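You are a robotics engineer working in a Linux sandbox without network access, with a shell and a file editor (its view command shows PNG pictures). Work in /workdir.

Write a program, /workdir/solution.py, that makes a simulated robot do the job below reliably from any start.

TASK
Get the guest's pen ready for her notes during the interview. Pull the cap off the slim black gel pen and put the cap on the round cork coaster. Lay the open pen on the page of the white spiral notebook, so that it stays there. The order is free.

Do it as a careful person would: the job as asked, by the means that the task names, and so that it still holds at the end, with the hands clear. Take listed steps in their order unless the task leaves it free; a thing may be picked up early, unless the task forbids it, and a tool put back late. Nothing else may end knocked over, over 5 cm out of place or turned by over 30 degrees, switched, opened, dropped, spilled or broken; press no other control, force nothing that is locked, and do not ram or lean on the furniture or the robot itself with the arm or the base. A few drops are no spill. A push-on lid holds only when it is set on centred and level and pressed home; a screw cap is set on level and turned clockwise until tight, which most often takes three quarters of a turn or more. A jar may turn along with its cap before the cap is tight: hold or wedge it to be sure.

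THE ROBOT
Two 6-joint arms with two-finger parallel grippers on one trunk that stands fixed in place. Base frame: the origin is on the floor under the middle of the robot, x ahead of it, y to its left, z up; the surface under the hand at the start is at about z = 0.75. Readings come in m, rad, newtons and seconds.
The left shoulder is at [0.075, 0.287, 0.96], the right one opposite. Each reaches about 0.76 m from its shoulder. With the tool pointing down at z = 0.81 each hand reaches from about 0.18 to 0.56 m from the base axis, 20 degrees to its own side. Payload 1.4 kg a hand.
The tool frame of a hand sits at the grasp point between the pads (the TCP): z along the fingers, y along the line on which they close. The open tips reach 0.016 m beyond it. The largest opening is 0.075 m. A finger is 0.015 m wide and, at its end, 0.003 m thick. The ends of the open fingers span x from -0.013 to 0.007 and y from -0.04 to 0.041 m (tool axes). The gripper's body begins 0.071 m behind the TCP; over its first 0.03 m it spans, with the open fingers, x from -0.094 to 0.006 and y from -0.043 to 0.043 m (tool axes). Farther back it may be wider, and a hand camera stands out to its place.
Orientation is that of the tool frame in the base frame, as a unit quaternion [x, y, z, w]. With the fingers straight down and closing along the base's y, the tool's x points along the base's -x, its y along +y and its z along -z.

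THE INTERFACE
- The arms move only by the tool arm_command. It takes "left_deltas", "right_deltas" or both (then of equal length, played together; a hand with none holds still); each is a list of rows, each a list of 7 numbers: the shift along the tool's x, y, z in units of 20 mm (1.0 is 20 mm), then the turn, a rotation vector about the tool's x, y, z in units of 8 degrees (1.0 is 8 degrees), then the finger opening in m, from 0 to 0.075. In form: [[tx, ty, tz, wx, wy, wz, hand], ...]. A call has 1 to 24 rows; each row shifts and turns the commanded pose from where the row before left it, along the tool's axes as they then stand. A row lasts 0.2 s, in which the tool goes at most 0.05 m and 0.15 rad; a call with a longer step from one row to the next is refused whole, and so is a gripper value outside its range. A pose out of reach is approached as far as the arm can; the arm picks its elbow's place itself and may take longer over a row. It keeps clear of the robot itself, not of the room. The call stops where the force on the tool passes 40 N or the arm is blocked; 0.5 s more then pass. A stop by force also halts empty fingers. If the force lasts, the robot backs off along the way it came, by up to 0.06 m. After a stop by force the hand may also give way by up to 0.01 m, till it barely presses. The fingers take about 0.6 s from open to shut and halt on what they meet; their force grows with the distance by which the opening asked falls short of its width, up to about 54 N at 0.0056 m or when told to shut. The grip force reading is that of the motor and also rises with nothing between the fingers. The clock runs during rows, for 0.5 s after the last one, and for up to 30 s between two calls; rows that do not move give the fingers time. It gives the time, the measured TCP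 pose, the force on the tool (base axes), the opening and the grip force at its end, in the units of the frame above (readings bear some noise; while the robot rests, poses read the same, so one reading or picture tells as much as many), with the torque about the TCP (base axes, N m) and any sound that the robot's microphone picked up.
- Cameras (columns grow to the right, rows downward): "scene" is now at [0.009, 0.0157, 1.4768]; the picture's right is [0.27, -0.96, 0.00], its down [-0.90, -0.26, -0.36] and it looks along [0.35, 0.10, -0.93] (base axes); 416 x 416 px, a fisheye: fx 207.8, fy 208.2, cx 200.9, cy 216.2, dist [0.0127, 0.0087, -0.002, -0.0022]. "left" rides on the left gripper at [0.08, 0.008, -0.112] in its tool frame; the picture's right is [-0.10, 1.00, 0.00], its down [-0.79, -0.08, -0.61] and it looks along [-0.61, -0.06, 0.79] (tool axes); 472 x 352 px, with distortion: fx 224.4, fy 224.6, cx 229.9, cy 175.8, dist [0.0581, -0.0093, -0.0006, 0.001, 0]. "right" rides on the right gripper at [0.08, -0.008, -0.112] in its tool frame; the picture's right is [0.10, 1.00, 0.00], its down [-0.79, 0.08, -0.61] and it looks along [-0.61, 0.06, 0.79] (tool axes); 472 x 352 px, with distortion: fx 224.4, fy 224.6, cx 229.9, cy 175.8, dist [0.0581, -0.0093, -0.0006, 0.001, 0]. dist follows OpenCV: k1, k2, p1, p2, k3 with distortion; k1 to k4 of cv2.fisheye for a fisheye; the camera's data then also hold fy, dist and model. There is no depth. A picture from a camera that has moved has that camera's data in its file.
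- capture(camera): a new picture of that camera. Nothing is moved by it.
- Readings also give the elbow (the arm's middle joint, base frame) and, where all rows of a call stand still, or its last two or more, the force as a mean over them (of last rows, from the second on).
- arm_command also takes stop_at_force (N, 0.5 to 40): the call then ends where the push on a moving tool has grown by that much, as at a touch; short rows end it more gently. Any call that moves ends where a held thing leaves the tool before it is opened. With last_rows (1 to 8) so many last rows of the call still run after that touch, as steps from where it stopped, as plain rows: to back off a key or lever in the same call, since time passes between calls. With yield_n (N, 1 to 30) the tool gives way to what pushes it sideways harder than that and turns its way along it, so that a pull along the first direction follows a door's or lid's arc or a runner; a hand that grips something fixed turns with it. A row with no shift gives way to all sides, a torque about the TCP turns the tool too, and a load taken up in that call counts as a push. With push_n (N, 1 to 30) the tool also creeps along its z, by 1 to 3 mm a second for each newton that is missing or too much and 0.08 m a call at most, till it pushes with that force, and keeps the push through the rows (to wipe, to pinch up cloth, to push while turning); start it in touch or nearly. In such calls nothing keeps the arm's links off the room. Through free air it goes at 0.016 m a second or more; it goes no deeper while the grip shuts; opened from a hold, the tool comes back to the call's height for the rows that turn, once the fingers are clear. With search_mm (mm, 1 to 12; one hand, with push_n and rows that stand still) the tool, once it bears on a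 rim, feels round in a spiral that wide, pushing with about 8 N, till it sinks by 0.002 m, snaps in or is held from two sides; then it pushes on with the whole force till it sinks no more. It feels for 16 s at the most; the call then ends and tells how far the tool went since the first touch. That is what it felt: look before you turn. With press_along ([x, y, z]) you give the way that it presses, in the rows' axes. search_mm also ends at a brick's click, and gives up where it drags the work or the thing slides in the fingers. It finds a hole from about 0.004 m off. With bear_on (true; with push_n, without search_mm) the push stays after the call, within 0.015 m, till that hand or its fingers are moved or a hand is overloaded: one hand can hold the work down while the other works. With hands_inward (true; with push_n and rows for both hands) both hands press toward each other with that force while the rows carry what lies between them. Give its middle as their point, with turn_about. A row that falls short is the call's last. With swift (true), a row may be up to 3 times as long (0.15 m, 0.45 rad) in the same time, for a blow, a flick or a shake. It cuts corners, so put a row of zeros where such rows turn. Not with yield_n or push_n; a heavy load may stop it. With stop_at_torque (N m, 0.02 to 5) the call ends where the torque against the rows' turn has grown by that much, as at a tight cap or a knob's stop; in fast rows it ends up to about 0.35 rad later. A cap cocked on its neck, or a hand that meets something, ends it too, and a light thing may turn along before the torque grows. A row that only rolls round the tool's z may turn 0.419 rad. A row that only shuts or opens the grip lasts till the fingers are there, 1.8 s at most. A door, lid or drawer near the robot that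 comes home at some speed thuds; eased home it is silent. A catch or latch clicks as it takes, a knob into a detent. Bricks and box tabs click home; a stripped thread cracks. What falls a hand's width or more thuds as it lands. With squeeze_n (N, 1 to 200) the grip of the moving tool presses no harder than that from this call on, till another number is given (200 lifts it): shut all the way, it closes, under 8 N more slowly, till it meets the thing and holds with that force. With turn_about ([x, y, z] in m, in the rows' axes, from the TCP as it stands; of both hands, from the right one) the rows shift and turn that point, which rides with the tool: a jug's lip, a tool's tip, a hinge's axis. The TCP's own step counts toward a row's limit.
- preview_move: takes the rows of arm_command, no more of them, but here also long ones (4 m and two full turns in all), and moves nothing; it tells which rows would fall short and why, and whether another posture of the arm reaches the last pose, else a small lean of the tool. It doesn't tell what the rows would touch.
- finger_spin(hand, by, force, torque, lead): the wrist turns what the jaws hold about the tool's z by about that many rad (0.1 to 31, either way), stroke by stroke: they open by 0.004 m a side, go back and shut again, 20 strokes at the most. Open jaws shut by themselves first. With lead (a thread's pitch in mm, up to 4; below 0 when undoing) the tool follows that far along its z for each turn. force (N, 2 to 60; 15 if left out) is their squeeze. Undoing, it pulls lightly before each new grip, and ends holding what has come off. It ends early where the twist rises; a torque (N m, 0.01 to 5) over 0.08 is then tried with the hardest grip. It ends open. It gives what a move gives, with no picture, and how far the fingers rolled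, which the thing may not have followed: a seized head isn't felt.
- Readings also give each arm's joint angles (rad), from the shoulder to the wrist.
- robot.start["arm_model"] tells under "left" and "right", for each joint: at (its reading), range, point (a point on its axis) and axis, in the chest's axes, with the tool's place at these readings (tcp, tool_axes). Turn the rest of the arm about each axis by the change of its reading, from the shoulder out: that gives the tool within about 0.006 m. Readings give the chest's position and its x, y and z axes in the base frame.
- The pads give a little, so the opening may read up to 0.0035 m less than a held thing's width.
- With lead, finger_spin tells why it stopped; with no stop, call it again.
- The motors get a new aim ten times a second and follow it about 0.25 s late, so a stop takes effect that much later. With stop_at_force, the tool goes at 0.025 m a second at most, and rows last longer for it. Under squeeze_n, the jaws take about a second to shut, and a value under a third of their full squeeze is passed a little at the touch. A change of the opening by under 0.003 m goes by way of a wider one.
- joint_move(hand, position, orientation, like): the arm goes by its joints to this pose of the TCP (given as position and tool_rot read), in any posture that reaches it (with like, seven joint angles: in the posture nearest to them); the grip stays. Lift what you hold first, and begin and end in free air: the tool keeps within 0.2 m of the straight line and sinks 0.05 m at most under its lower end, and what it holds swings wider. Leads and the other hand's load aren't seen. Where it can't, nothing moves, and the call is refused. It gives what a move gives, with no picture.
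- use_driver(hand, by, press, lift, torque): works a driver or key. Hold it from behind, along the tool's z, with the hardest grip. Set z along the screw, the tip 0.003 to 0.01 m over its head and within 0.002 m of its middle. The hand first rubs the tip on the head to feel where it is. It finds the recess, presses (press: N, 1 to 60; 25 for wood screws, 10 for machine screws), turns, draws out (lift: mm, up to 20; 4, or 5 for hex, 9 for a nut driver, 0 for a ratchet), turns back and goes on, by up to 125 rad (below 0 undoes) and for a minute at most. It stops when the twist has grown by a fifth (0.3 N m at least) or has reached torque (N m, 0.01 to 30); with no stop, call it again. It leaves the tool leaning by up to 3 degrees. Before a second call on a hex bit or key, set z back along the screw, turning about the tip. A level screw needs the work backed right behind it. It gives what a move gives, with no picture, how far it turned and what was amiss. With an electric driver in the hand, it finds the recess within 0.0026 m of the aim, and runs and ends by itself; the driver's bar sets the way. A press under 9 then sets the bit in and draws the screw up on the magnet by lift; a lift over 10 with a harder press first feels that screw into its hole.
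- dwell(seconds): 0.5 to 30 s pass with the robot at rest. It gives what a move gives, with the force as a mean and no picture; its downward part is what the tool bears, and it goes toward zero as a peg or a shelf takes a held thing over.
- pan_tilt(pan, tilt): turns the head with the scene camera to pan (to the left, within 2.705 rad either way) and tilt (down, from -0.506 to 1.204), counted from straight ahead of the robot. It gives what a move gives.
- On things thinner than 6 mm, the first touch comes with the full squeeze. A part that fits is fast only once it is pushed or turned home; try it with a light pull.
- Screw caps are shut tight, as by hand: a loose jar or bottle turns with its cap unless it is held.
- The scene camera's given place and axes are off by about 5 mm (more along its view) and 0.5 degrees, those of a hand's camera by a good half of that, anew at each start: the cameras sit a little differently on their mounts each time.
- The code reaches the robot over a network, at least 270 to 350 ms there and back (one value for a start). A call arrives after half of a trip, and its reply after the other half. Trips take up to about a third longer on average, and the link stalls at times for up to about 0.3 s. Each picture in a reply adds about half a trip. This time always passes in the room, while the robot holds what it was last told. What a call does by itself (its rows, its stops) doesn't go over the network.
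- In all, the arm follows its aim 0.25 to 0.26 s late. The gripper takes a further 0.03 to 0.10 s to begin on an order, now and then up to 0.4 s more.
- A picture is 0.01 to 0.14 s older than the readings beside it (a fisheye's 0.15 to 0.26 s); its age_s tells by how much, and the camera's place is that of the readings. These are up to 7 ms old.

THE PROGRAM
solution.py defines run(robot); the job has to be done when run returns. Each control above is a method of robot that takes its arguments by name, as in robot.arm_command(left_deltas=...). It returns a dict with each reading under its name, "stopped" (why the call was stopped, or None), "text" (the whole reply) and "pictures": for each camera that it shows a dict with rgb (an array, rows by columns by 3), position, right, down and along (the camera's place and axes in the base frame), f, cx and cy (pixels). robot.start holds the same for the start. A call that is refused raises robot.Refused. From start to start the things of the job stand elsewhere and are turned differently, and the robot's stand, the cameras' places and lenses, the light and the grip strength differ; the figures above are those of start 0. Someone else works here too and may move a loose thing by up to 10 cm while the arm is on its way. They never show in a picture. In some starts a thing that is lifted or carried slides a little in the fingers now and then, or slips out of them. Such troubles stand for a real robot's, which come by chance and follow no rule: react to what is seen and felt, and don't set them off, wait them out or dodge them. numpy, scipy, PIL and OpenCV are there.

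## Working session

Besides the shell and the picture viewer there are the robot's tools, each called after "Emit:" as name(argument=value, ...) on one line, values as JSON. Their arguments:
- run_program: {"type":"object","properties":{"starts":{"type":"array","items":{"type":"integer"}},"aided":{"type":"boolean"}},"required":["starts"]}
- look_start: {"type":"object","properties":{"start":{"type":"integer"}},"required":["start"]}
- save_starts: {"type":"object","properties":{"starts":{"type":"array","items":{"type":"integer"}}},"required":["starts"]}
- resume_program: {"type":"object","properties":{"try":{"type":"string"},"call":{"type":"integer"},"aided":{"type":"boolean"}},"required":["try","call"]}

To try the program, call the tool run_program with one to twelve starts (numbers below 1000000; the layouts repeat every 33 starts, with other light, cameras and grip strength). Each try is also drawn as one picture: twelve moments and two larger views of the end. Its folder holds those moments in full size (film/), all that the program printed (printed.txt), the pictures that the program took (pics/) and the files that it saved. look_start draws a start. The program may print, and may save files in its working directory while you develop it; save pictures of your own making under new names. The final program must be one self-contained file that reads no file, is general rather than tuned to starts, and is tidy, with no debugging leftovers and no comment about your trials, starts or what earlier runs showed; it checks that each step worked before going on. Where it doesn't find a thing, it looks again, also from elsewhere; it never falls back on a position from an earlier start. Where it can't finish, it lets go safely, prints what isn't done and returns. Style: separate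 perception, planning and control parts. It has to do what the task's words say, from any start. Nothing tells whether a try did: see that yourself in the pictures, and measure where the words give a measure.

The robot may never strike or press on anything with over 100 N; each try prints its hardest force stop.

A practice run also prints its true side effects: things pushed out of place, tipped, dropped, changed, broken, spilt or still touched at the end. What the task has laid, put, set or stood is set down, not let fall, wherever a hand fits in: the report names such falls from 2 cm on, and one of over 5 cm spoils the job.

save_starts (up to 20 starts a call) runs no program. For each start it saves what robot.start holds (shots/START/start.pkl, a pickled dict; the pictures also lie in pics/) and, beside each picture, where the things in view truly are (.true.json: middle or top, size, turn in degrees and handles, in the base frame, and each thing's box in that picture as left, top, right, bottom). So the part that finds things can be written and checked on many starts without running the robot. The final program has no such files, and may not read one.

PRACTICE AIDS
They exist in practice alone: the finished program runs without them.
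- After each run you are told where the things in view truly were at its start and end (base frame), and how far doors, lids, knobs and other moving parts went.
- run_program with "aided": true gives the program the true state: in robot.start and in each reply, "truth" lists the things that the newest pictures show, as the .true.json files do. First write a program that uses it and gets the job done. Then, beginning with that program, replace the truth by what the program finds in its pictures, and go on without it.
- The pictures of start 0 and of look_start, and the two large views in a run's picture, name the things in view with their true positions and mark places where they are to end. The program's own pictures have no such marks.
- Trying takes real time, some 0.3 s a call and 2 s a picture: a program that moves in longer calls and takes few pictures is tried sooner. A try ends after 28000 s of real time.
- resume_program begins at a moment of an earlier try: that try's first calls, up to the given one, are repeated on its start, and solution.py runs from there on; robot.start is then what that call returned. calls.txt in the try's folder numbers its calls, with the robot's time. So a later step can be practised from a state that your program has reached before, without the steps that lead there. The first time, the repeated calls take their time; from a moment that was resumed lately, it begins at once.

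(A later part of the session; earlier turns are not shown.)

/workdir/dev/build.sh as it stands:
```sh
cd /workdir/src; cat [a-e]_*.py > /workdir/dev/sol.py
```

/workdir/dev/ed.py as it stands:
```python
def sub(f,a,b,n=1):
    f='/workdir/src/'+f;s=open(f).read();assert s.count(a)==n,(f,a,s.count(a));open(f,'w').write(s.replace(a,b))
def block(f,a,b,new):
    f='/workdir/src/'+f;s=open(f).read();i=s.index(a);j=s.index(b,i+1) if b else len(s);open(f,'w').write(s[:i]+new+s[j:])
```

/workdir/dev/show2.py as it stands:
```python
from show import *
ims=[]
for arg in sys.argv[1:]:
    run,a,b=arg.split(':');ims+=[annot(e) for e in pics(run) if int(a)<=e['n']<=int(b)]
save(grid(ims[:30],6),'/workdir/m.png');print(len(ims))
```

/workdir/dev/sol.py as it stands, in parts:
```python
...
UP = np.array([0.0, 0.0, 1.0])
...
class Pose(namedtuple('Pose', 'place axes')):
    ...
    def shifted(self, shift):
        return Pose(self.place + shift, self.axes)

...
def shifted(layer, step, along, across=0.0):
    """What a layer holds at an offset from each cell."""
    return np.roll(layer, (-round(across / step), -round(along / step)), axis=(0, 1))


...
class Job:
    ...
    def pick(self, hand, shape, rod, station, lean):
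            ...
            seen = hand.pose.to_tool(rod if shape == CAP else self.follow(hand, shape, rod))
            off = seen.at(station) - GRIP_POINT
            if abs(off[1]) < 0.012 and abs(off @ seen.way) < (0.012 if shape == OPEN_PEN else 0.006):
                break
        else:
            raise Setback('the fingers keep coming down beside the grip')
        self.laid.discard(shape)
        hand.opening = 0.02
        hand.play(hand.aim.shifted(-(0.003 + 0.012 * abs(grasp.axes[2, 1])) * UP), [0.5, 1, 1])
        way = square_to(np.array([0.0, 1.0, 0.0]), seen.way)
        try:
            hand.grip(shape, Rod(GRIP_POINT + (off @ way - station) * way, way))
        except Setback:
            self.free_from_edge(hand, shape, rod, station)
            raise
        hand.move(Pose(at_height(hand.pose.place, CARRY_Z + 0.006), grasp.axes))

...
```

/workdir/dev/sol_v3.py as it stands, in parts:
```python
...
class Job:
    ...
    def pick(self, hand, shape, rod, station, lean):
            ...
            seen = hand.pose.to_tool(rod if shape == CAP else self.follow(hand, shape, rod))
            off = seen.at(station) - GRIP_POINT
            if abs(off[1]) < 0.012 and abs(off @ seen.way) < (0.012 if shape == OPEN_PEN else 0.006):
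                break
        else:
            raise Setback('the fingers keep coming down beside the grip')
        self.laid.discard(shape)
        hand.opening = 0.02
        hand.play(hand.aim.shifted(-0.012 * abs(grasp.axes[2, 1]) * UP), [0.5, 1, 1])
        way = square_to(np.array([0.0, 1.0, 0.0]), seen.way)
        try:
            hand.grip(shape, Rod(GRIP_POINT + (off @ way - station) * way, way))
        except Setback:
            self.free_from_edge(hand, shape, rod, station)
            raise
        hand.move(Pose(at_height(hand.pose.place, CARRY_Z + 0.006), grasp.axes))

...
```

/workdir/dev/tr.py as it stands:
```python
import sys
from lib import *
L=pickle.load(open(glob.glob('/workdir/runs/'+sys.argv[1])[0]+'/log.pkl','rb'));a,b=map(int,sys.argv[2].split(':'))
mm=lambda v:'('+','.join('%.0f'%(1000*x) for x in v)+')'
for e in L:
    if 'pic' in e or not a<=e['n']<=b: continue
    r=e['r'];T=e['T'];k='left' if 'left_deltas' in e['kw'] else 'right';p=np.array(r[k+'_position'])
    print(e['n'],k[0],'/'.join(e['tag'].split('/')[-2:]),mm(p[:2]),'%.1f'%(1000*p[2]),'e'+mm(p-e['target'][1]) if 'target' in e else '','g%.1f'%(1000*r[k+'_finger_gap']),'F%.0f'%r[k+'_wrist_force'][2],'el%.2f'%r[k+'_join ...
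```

```bash
cd /workdir/dev && python - <<'E'
from ed import *
sub('e_job.py',"hand.aim.shifted(-(0.003 + 0.012 * abs(grasp.axes[2, 1])) * UP)","hand.aim.shifted(-0.012 * abs(grasp.axes[2, 1]) * UP)")
E
sh build.sh; cmp sol.py sol_v3.py; grep -v "^ " ../runs/018_start29/printed.txt | head -20; python tr.py 018_start29 55:300 "gel pen" | grep -v touch_down | cut -c1-150 | awk 'NR<=40'; echo ...;  python tr.py 018_start29 262:300 "gel pen" | cut -c1-190
```

```text
Setback: it no longer lies where it was seen.
Setback: the place to lay it on keeps moving.
Setback: the place to lay it on keeps moving.
Setback: the place to lay it on keeps moving.
Setback: the place to lay it on keeps moving.
Setback: the place to lay it on keeps moving.
Setback: the place to lay it on keeps moving.
Setback: the place to lay it on keeps moving.
Setback: the place to lay it on keeps moving.
Setback: the place to lay it on keeps moving.
Setback: the left hand lost its hold.
Cannot lay the open pen on the page: it lies out of reach.
calls 279 t 659 cpu 66
Traceback (most recent call last):
RecursionError: maximum recursion depth exceeded
58 r release/open_to (675,-199) 768.4  g14.4 F-0 el0.79 pen(663,93,793) 
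59 r release/open_to (675,-200) 768.4  g30.6 F-1 el0.79 pen(663,93,793) 
60 r back_off/move (644,-206) 825.5 e(1,-1,-2) g30.6 F-0 el1.08 pen(663,93,793) 
61 r back_off/move (613,-211) 884.1 e(1,-0,-1) g30.6 F-0 el1.22 pen(663,93,793) 
62 r travel/move (631,-206) 848.1 e(1,1,4) g74.9 F-1 el0.79 pen(663,93,793) 
64 r travel/move (632,-208) 847.7 e(1,-2,3) g74.9 F0 el0.78 pen(663,93,793) 
66 r travel/move (578,-205) 840.5 e(-1,-1,-6) g74.9 F0 el0.73 pen(663,94,793) 
68 r back_off/move (563,-206) 906.0 e(0,0,-3) g74.9 F-2 el0.56 pen(663,94,793) 
69 r travel/move (622,-139) 832.6 e(-3,-2,-2) g74.9 F1 el0.91 pen(663,94,793) 
71 r back_off/move (594,-144) 892.0 e(1,1,-3) g74.9 F0 el1.02 pen(663,94,793) 
72 r travel/move (607,-211) 851.2 e(1,-1,4) g74.9 F-0 el0.86 pen(663,94,792) 
74 r travel/move (659,-213) 830.2 e(-1,0,-1) g74.9 F1 el0.89 pen(663,94,792) 
76 r back_off/move (630,-218) 888.7 e(2,0,-1) g74.9 F0 el1.04 pen(663,94,792) 
77 r travel/move (658,-143) 835.4 e(1,1,4) g74.9 F1 el0.69 pen(663,94,792) 
79 r back_off/move (630,-157) 892.7 e(1,0,-2) g74.9 F-0 el0.90 pen(663,94,792) 
80 r travel/move (631,-277) 841.6 e(0,-1,3) g74.9 F0 el0.88 pen(663,94,792) 
82 r back_off/move (605,-281) 902.1 e(-0,-0,-3) g74.9 F-1 el0.95 pen(663,95,792) 
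83 r travel/move (625,-214) 848.8 e(2,0,4) g74.9 F0 el0.88 pen(663,95,792) 
85 r go_high/move (456,-240) 1031.3 e(1,-0,1) g74.9 F-5 el0.99 pen(663,95,791) 
86 r go_high/move (369,-187) 1029.1 e(-1,-0,-1) g74.9 F2 el1.29 pen(663,95,791) 
88 r go_high/move (439,-124) 1030.4 e(-1,-1,0) g74.9 F-3 el0.89 pen(663,95,791) 
90 r go_high/move (396,-256) 1029.1 e(-1,-2,-1) g74.9 F2 el1.23 pen(663,95,791) 
91 r travel/move (592,-226) 846.4 e(1,2,2) g74.9 F0 el0.85 pen(663,95,791) 
93 r go_high/move (457,-244) 1030.8 e(1,1,1) g74.9 F-1 el0.98 pen(663,95,791) 
94 r go_high/move (273,-244) 1029.8 e(0,-1,-0) g74.9 F1 el1.72 pen(663,95,791) 
96 r go_high/move (231,-55) 1029.0 e(-1,-1,-1) g74.9 F-3 el1.40 pen(663,95,790) 
98 r travel/move (282,8) 940.2 e(-54,-64,91) g74.9 F-1 el1.36 pen(663,95,790) 
100 r travel/move (282,8) 940.3 e(5,-90,91) g74.9 F-0 el1.36 pen(663,95,790) 
104 r travel/move (282,8) 940.3 e(5,-91,91) g74.9 F-1 el1.36 pen(663,95,790) 
106 r travel/move (297,-44) 934.6 e(-37,-137,85) g74.9 F0 el1.60 pen(663,96,790) 
108 r travel/move (279,18) 938.8 e(72,-82,89) g74.9 F-1 el1.36 pen(663,96,790) 
110 r travel/move (294,-41) 931.9 e(31,-174,82) g74.9 F-1 el1.57 pen(663,96,790) 
112 r pick/move (258,-45) 900.4 e(-18,-142,86) g39.6 F0 el1.90 pen(663,96,790) 
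114 r go_high/move (190,-14) 1022.9 e(-68,31,-7) g39.6 F-3 el1.44 pen(663,96,789) 
115 r go_high/move (159,-18) 1018.5 e(-131,475,-12) g39.6 F2 el1.54 pen(663,96,789) 
116 l hover/move (647,92) 804.2 e(-1,1,-5) g10.1 F-0 el0.69 pen(660,96,784) 
118 l hover/move (642,14) 815.1 e(1,1,2) g10.1 F-0 el0.69 pen(659,27,793) 
120 l lay/move (559,53) 821.8 e(-1,1,-3) g10.1 F-2 el1.51 pen(579,63,800) 
122 l hover/move (646,21) 814.6 e(1,0,2) g10.1 F0 el0.68 pen(662,31,793) 
124 l lay/move (563,60) 822.3 e(-1,1,-2) g10.1 F-1 el1.51 pen(582,69,801) 
...
262 l hover/move (647,19) 818.2 e(1,-2,5) g9.7 F0 el0.69 pen(663,29,796) 
264 r go_high/move (161,-29) 1016.3 e(-129,463,-14) g39.6 F1 el1.59 pen(663,29,796) 
265 l hover/move (622,42) 807.1 e(-3,1,-3) g9.7 F-0 el0.74 pen(637,46,786) 
267 l lay/move (542,81) 816.4 e(1,1,-1) g9.7 F-0 el1.52 pen(558,81,796) 
269 l hover/move (647,19) 817.8 e(2,-2,5) g9.7 F0 el0.69 pen(663,29,796) 
271 l hover/move (632,34) 803.1  g0.0 F-0 el0.71 pen(656,17,768) stopped in row 11 (left hand): the held thing left the tool; the comma
272 r go_high/move (162,-30) 1016.4 e(-128,463,-14) g39.6 F1 el1.59 pen(656,17,768) 
273 r go_high/move (163,-30) 1016.3 e(-127,463,-14) g39.6 F2 el1.59 pen(656,17,768) 
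274 l back_off/open_to (633,34) 807.2  g29.9 F1 el0.70 pen(656,17,768) 
275 l back_off/move (600,47) 860.4 e(-1,1,-2) g29.9 F-0 el0.96 pen(656,17,768) 
276 l travel/move (591,40) 879.3 e(3,0,7) g74.9 F-0 el0.68 pen(656,17,768) 
278 l go_high/move (419,123) 1036.1 e(0,-1,6) g74.9 F-2 el0.96 pen(656,17,768) 
279 l go_high/move (287,492) 1033.5 e(-3,-1,4) g74.9 F-1 el1.40 pen(656,17,768) 
```

```bash
cd /workdir && python dev/show2.py 018_start29:60:190
```

```text
58
```

View /workdir/m.png

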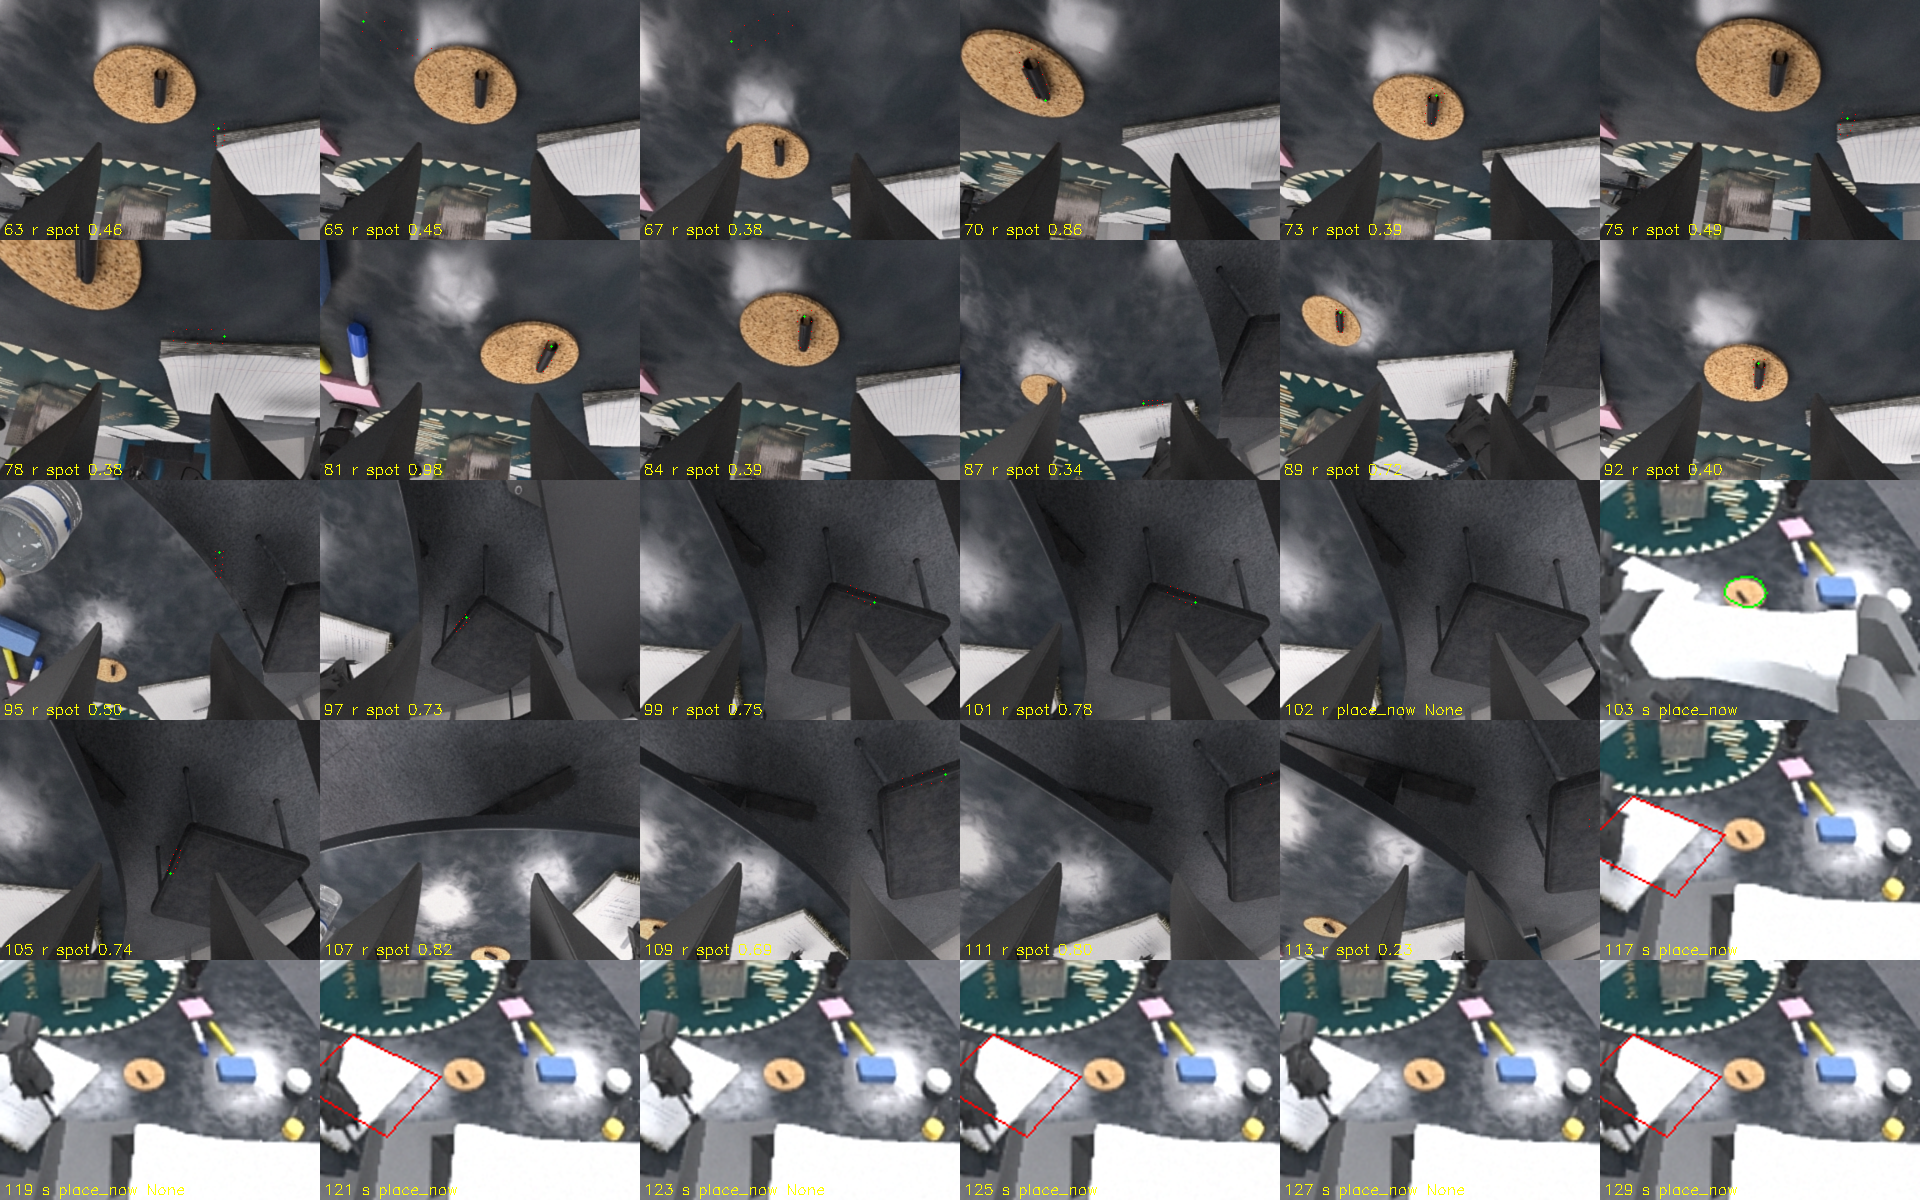

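```bash
cd /workdir; wc -l src/*; cat src/a_head.py src/b_perc.py src/b_rod.py
```

```text
  138 src/a_head.py
   52 src/b_perc.py
  220 src/b_rod.py
   60 src/b_tab.py
  223 src/c_plan.py
  204 src/d_ctl.py
  413 src/e_job.py
 1310 total
"""Uncap the gel pen, put its cap on the cork coaster and lay the pen on the notebook.

Lengths are in metres and places in the base frame unless a name says otherwise.
"""
import itertools
from collections import namedtuple

import cv2
import numpy as np
from scipy.ndimage import gaussian_filter1d
from scipy.optimize import least_squares
from scipy.spatial.transform import Rotation

# ======================================================================================
# The things and the hand
# ======================================================================================

UP = np.array([0.0, 0.0, 1.0])
TABLE_Z = 0.75
COASTER_Z = TABLE_Z + 0.006
COASTER_RADIUS = 0.05
PAGE_Z = TABLE_Z + 0.012
PAGE_HALF = np.array([0.14, 0.105])
ROD_RADIUS = 0.006

# Pen and cap are rods. Stations along them count from the pen's metal point.
Section = namedtuple('Section', 'start end light')
POINT = Section(0.0, 0.015, True)
RUBBER = Section(0.015, 0.058, False)
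BARREL = Section(0.058, 0.102, True)
NECK = Section(0.102, 0.122, True)
SHELL = Section(0.102, 0.144, False)
CAPPED_PEN = (POINT, RUBBER, BARREL, SHELL)
OPEN_PEN = (POINT, RUBBER, BARREL, NECK)
CAP = (SHELL,)
OUTLINE = ((0.0, 0.015, 0.016, 0.035, 0.057, 0.059, 0.101, 0.103, 0.131, 0.144),
           (0.0006, 0.0036, 0.0043, 0.0055, 0.0056, 0.0052, 0.0052, 0.0058, 0.0056, 0.0037))

Sighting = namedtuple('Sighting', 'rod merit')

# Where the fingers hold a rod, in tool axes, and the stations at which they take the pen.
GRIP_POINT = np.array([0.0, 0.0, 0.009])
CAP_GRIP = 0.130
PEN_GRIP = 0.042
# Things are carried low, and pointing a little to the right suits both arms.
CARRY_Z = TABLE_Z + 0.045
WORK_HEADING = -25


def middle_of(shape):
    return (shape[0].start + shape[-1].end) / 2


def ends_of(shape):
    return np.array([shape[0].start, shape[-1].end])


def unit(vectors):
    return vectors / np.linalg.norm(vectors, axis=-1, keepdims=True)


def square_to(way, towards):
    """The unit vector square to way that lies nearest to towards."""
    return unit(towards - (towards @ way) * way)


def heading_of(vector):
    return np.degrees(np.arctan2(vector[1], vector[0]))


def way_of(heading):
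    return np.array([np.cos(np.radians(heading)), np.sin(np.radians(heading)), 0.0])


def at_height(point, height):
    return np.array([point[0], point[1], height])


def corners(xs, ys, zs):
    return np.array(list(itertools.product(xs, ys, zs)))


class Rod(namedtuple('Rod', 'origin way')):
    """The axis of the pen or the cap: station zero and the direction of rising stations."""

    def at(self, station):
        return self.origin + np.multiply.outer(station, self.way)

    def laid(self, station, floor):
        """This rod lying level on a floor, with that station straight below where it is."""
        way = square_to(UP, self.way)
        return Rod(at_height(self.at(station), floor + ROD_RADIUS) - station * way, way)

    def seen_on(self, floor, station, eye):
        """This rod moved along the line of sight to that station till it lies on a floor."""
        ray = self.at(station) - eye
        return Rod(self.origin + ray * ((floor + ROD_RADIUS - eye[2]) / ray[2] - 1), self.way)


class Pose(namedtuple('Pose', 'place axes')):
    """A tool frame; the columns of axes are its x, y and z."""

    def shifted(self, shift):
        return Pose(self.place + shift, self.axes)

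    def to_base(self, rod):
        return Rod(self.place + self.axes @ rod.origin, self.axes @ rod.way)

    def to_tool(self, rod):
        return Rod((rod.origin - self.place) @ self.axes, rod.way @ self.axes)


class Disc(namedtuple('Disc', 'middle radius')):
    """A round place to lay things on; the middle lies in its top."""

    def margin(self, points):
        return self.radius - np.linalg.norm((points - self.middle)[..., :2], axis=-1)


class Page(namedtuple('Page', 'middle heading')):
    """The notebook's page; the heading is that of its long side."""

    def margin(self, points):
        sides = np.column_stack([way_of(self.heading), way_of(self.heading + 90)])
        return (PAGE_HALF - np.abs((points - self.middle) @ sides)).min(axis=-1)


def hand_parts(gap):
    """Corner points, in tool axes, of the two fingers, the rail behind them and the camera."""
    fingers = [np.vstack([corners((-0.008, 0.008), side * (gap / 2 + np.array([0, 0.004])), (0.016,)),
                          corners((-0.03, 0.008), side * (gap / 2 + np.array([0, 0.025])), (-0.052, -0.071))])
               for side in (1, -1)]
    rail = corners((-0.094, 0.008), (-0.045, 0.045), (-0.066, -0.1))
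    camera = np.array([(x, y, z) for y in (-0.029, 0.029)
                       for x, z in ((0.097, -0.099), (0.111, -0.118), (0.078, -0.144), (0.0, -0.125))])
    return fingers + [rail, camera]


# ======================================================================================
# Perception
# ======================================================================================

class Picture:
    """A camera picture with its lens, its place and a mask of what the robot hides."""

    def __init__(self, data):
        self.rgb = np.asarray(data['rgb'], np.float32)
        self.tone = np.log(self.rgb.mean(axis=2) + 8.0)
        self.place = np.asarray(data['position'], float)
        self.axes = np.column_stack([data['right'], data['down'], data['along']]).astype(float)
        self.focal = np.array([data['f'], data.get('fy', data['f'])])
        self.centre = np.array([data['cx'], data['cy']])
        self.fisheye = data.get('model') == 'fisheye'
        self.dist = np.asarray(data.get('dist', np.zeros(5)), float)
        self.hidden = np.zeros(self.tone.shape, np.uint8)

    def project(self, points):
        x, y, z = np.moveaxis((points - self.place) @ self.axes, -1, 0)
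        k = self.dist
        if self.fisheye:
            off = np.hypot(x, y) + 1e-9
            angle = np.arctan2(off, z)
            scale = angle * np.polyval([k[3], k[2], k[1], k[0], 1], angle ** 2) / off
            u, v = x * scale, y * scale
        else:
            a, b = x / np.maximum(z, 0.005), y / np.maximum(z, 0.005)
            r2 = np.minimum(a * a + b * b, 4.0)
            scale = np.polyval([k[4], k[1], k[0], 1], r2) + 2 * (k[2] * b + k[3] * a)
            u, v = a * scale + k[3] * r2, b * scale + k[2] * r2
        return np.stack([u, v], axis=-1) * self.focal + self.centre

    def hide(self, points):
        """Mask the convex body that these points span."""
        hull = cv2.convexHull(np.round(self.project(points)).astype(np.int32))
        cv2.fillConvexPoly(self.hidden, hull, 1)
        cv2.polylines(self.hidden, [hull], True, 1, 5)

    def sample(self, layer, points):
        """Values of a layer at a 2-d array of points, and which of the points are in view."""
        pixels = self.project(points).astype(np.float32)
        values = cv2.remap(layer, pixels, None, cv2.INTER_LINEAR, borderMode=cv2.BORDER_REPLICATE)
        return values, cv2.remap(self.hidden, pixels, None, cv2.INTER_NEAREST, borderValue=1) == 0


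def grid_points(middle, along, across, half_along, half_across, step):
    """A plane of points: columns run along, rows across, the middle is the middle one."""
    cols, rows = (step * np.arange(-round(h / step), round(h / step) + 1) for h in (half_along, half_across))
    return middle + cols[None, :, None] * along + rows[:, None, None] * across


def cells(length, step):
    return max(1, round(length / step)) | 1


def shifted(layer, step, along, across=0.0):
    """What a layer holds at an offset from each cell."""
    return np.roll(layer, (-round(across / step), -round(along / step)), axis=(0, 1))


def pen_evidence(tone, seen, shape, step):
    """How well a pen that runs along the columns fits with its middle at each cell, up to 1.

    Each section has to stand out evenly from both its flanks, and the tone has to step
    the right way between light and dark sections.
    """
    middle = middle_of(shape)
    core = cv2.blur(tone, (cells(0.005, step),) * 2)
    left, right = (core - shifted(core, step, 0, side * 0.0095) for side in (1, -1))
    ridge = np.tanh(np.minimum(np.abs(left), np.abs(right)) / 0.2) * np.where(left * right > 0, 1, 0.25) * seen
    rise = np.tanh((shifted(core, step, 0.005) - shifted(core, step, -0.005)) / 0.4) * seen
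    slack = np.ones((1, cells(0.008, step)))
    terms = [(middle_of([POINT]), cv2.dilate(ridge, slack))]
    for before, section in zip(shape, shape[1:]):
        span = cells(section.end - section.start - 0.014, step)
        terms.append((middle_of([section]), cv2.blur(ridge - np.abs(rise), (span, 1))))
        if before.light != section.light:
            terms.append((section.start, cv2.dilate(rise if section.light else -rise, slack)))
    beyond = cv2.blur(ridge, (cells(0.012, step), 1))
    overrun = sum(shifted(beyond, step, side * (middle + 0.014)) for side in (1, -1)) / 2
    total = sum(shifted(layer * seen, step, station - middle) for station, layer in terms)
    in_view = sum(shifted(seen, step, station - middle) for station, _ in terms)
    level = np.where(seen, cv2.blur(core, (cells(0.02, step), 1)), np.nan)
    contrast = shifted(level, step, BARREL.start + 0.015 - middle) - shifted(level, step, BARREL.start - 0.015 - middle)
    return ((total - overrun) / np.maximum(0.7 * in_view + 0.3 * len(terms), 0.75 * len(terms))
            - np.fmax(0, 0.45 - contrast))


def cap_evidence(tone, seen, shape, step):
    """The same for the loose cap: a dark tube with darker rims, which both end with it."""
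    half = (shape[0].end - shape[0].start) / 2
    fine = cv2.blur(tone, (cells(0.007, step), 1))
    seen = cv2.erode(seen.astype(np.uint8), np.ones((cells(0.005, step),) * 2))
    rims = []
    for side in (1, -1):
        outer, inner = (np.tanh((shifted(fine, step, 0, side * off) - fine) / 0.12) for off in (0.006, -0.004))
        rim = cv2.dilate(0.3 * outer + 0.7 * np.minimum(outer, inner), np.ones((cells(0.003, step), 1)))
        rims.append(shifted(rim * seen, step, 0, side * 0.005))
    both = np.minimum(*rims)
    beyond = cv2.blur(np.maximum(both, 0), (cells(0.015, step), 1))
    overrun = np.maximum(*(shifted(beyond, step, side * (half + 0.016)) for side in (1, -1)))
    band = cv2.blur(tone, (cells(0.003, step), cells(0.011, step)))
    ends = sum(shifted(cv2.dilate(np.tanh((shifted(band, step, side * 0.007) - band) / 0.2),
                                  np.ones((1, cells(0.007, step)))), step, side * (half - 0.002)) for side in (1, -1))
    paleness = np.maximum(band - np.percentile(tone[::4, ::4], 35) - 0.25, 0)
    border = cv2.blur(shifted(tone, step, 0, 0.011) - shifted(tone, step, 0, -0.011), (cells(0.06, step), 1))
    return (cv2.blur(0.8 * both - 0.7 * paleness, (cells(2 * half, step), 1)) + 0.1 * ends
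            - 0.5 * overrun - 0.6 * np.maximum(np.abs(border) - 0.35, 0))


def search_rod(picture, shape, middle, reach, normal, way, spread, count=1):
    """The likeliest rods in a plane within reach of a point, best first, as (evidence, rod)."""
    step, evidence_of = (0.001, cap_evidence) if shape == CAP else (max(0.0015, reach / 100), pen_evidence)
    half = (shape[-1].end - shape[0].start) / 2
    peaks = []
    for angle in np.arange(-spread, spread + 1, 4):
        along = Rotation.from_rotvec(np.radians(angle) * normal).apply(way)
        points = grid_points(middle, along, np.cross(normal, along), reach + half + 0.03, reach + 0.015, step)
        evidence = evidence_of(*picture.sample(picture.tone, points), shape, step)
        evidence[((points - middle) ** 2).sum(axis=2) > reach ** 2] = -1
        cell = np.unravel_index(evidence.argmax(), evidence.shape)
        peaks.append((float(evidence[cell]), Rod(points[cell] - middle_of(shape) * along, along)))
    best = []
    for evidence, rod in sorted(peaks, key=lambda peak: -peak[0]):
        if len(best) < count and all(np.linalg.norm(rod.origin - other.origin) > 0.012 for _, other in best):
            best.append((evidence, rod))
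    return best


def rod_surface(rod, eye, station, turn):
    """Points on the rod's skin; turn 0 faces the eye and a quarter turn is the outline."""
    across = unit(np.cross(rod.way, eye - rod.origin))
    station, turn = np.broadcast_arrays(station, turn)
    outward = np.cos(turn)[..., None] * np.cross(across, rod.way) + np.sin(turn)[..., None] * across
    return rod.at(station) + np.interp(station, *OUTLINE)[..., None] * outward


def rod_edges(picture, shape, rod, window):
    """Edges seen near the rod's outline and rings: stations, turns, sight plane normals, weights."""
    offsets = np.arange(-window, window, 0.0002)
    across = unit(np.cross(rod.way, picture.place - rod.origin))
    edges = []

    def probe(station, turn, line, search_way, edge_way, sign, weight):
        tone, seen = picture.sample(picture.tone, line[:, None] + offsets[:, None] * search_way)
        level = np.exp(tone).mean(axis=0)
        slope = gaussian_filter1d(level, 2.0, order=1, mode='nearest')
        strength = np.abs(slope) if sign == 0 else sign * slope
        peak = np.argmax(strength * (1 - 0.5 * (offsets / window) ** 2))
        if seen.all() and strength[peak] > 0:
            ray = rod_surface(rod, picture.place, station, turn) + offsets[peak] * search_way - picture.place
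            clarity = np.tanh(strength[peak] / level[peak] / 0.04)
            edges.append((station, turn, unit(np.cross(ray, edge_way)), weight * clarity))

    for section in shape:
        for station in np.arange(section.start + 0.007, section.end - 0.003, 0.005):
            for turn in (np.pi / 2, -np.pi / 2):
                line = rod_surface(rod, picture.place, station + np.linspace(-0.003, 0.003, 9), turn)
                probe(station, turn, line, across, rod.way, 0, 0.7 if section.light else 0.5)
    for before, after in zip(shape, shape[1:]):
        if before.light != after.light:
            line = rod_surface(rod, picture.place, after.start, np.linspace(-0.5, 0.5, 7))
            probe(after.start, 0.0, line, 2.5 * rod.way, across, 1 if after.light else -1, 2.5)
    return tuple(np.array(column) for column in zip(*edges))


def fit_rod(picture, shape, guess, start, normal, height_doubt, tilt_doubt):
    """Fit a rod's axis to its edges, from start on, near the plane of the guess: (support, rod)."""
    middle = middle_of(shape)
    axes = np.array([guess.way, np.cross(normal, guess.way), normal])
    doubts = np.array([0.03, 0.03, height_doubt, 0.3, tilt_doubt])

    def rod_of(x):
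        way = unit(guess.way + x[3:] @ axes[1:])
        return Rod(guess.at(middle) + x[:3] @ axes - middle * way, way)

    def pixels_off(x, stations, turns, normals, _):
        rays = unit(rod_surface(rod_of(x), picture.place, stations, turns) - picture.place)
        return (rays * normals).sum(axis=1) * picture.focal[0]

    def misfit(x, *edges):
        off = pixels_off(x, *edges)
        return np.r_[edges[3] * off / (1 + off ** 2) ** 0.3, x / doubts]

    x = np.r_[axes @ (start.at(middle) - guess.at(middle)), axes[1:] @ start.way].round(4)
    for window in (0.004, 0.003, 0.002):
        edges = rod_edges(picture, shape, rod_of(x), window)
        if not edges:
            return 0.0, start
        x = least_squares(misfit, x, x_scale=doubts, args=edges, ftol=1e-4).x
    return float(edges[3] ** 2 @ np.exp(-pixels_off(x, *edges) ** 2 / 2)), rod_of(x)


def fit_cap(picture, guess, either_way):
    """Shift and turn the cap till its tapered outline is darker inside than outside."""
    middle = guess.at(middle_of(CAP))
    shifts = grid_points(0, guess.way, np.cross(UP, guess.way), 0.012, 0.003, 0.0005).reshape(-1, 1, 3)
    arc = np.linspace(-1, 1, 14)
    fits = []
    for turn in (-4, 0, 4, 176, 180, 184) if either_way else (-4, 0, 4):
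        way = way_of(heading_of(guess.way) + turn)
        rod = Rod(middle - middle_of(CAP) * way, way)
        away = np.sign(way @ (middle - picture.place))
        lines = [(np.linspace(SHELL.start, SHELL.end, 22), side * np.pi / 2) for side in (1, -1)]
        lines += [(station, arc + np.pi * (side != away)) for station, side in zip(ends_of(CAP), (-1, 1))]
        outline = np.vstack([rod_surface(rod, picture.place, *line) for line in lines])
        outward = 0.0008 * unit(outline - rod.at((outline - rod.origin) @ way))
        outer, inner = (picture.sample(picture.tone, outline + shifts + side * outward)[0] for side in (1, -1))
        scores = np.tanh((outer - inner) / 0.15).mean(axis=1)
        fits.append(Sighting(Rod(rod.origin + shifts[scores.argmax(), 0], way), scores.max()))
    return max(fits, key=lambda fit: fit.merit).rod


def lack_of_contrast(picture, rod):
    """How far a supposed pen is from having all of its barrel clearly lighter than all of its rubber."""
    tones = []
    for section, share in ((BARREL, 20), (RUBBER, 80)):
        stations = np.linspace(section.start + 0.004, section.end - 0.004, 40)
        tone, seen = picture.sample(picture.tone, rod_surface(rod, picture.place, stations[:, None], (-0.4, 0, 0.4)))
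        if seen.all(axis=1).sum() < 4:
            return 0.0
        tones.append(np.percentile(np.median(tone, axis=1)[seen.all(axis=1)], share))
    return max(0.0, 0.35 - (tones[0] - tones[1]))


def find_rod(picture, shape, guess, reach, spread, lying=True, doubts=(0.006, 0.06)):
    """The best sighting of a rod within reach (m) and spread (degrees) of a guess; its merit goes up to 1.

    The doubts tell how far the rod may be out of the guess's plane, in metres and radians.
    """
    station = middle_of(shape)
    middle = guess.at(station)
    normal = square_to(guess.way, UP if lying else picture.place - middle)
    if shape == CAP:
        [(evidence, rod)] = search_rod(picture, shape, middle, reach, normal, guess.way, min(spread, 90))
        return Sighting(fit_cap(picture, rod, either_way=spread > 90), evidence + 0.12)
    skin = 0.004 * normal
    slack = max(0.012, 0.06 * (picture.place - middle) @ normal)
    fits = [fit_rod(picture, shape, guess, guess, normal, *doubts)]
    for height in (-slack, 0, slack):
        peaks = search_rod(picture, shape, middle + height * normal + skin, reach, normal, guess.way, spread, 3)
        # A shadow beside the pen draws the best peak aside.
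        for (_, rod), aside in zip(peaks[:1] * 2 + peaks, (0.004, -0.004, 0, 0, 0)):
            start = Rod(rod.origin - skin + aside * np.cross(normal, rod.way), rod.way)
            fits.append(fit_rod(picture, shape, Rod(start.origin - height * normal, rod.way), start, normal, *doubts))
    sightings = []
    for support, rod in fits:
        plane = square_to(rod.way, normal)
        [(evidence, _)] = search_rod(picture, shape, rod.at(station) + skin, 0.004, plane, rod.way, 0)
        sightings.append(Sighting(rod, 0.4 * evidence + support / 50 - lack_of_contrast(picture, rod)))
    return max(sightings, key=lambda sighting: sighting.merit)


def track_pen(picture, pen):
    """Follow a pen that is seen nearly end-on, by the ring where its rubber meets the barrel."""
    step, reach = 0.0005, 0.016
    ring = rod_surface(pen, picture.place, BARREL.start, 0.0)
    ray = unit(ring - picture.place)
    along = square_to(ray, pen.way)
    points = grid_points(ring, along, np.cross(ray, along), reach + 0.02, reach + 0.01, step)
    tone, seen = picture.sample(picture.tone, points)
    core, fine = (cv2.blur(tone, (cells(0.004, step), cells(width, step))) for width in (0.008, 0.002))
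    light = np.minimum(shifted(core, step, 0.002), shifted(core, step, 0.006))
    dark = np.max([shifted(core, step, -back) for back in (0.0025, 0.008, 0.014)], axis=0)
    flanks = sum(np.tanh(np.abs(shifted(fine, step, 0.003, side * 0.0035) - shifted(fine, step, 0.003, side * 0.0065))
                         / 0.4) for side in (1, -1))
    evidence = (0.7 * np.tanh(light - dark) + 0.15 * flanks) * (seen & (np.linalg.norm(points - ring, axis=2) < reach))
    cell = np.unravel_index(evidence.argmax(), evidence.shape)
    return Sighting(Rod(pen.origin + points[cell] - ring, pen.way), float(evidence[cell]))
```

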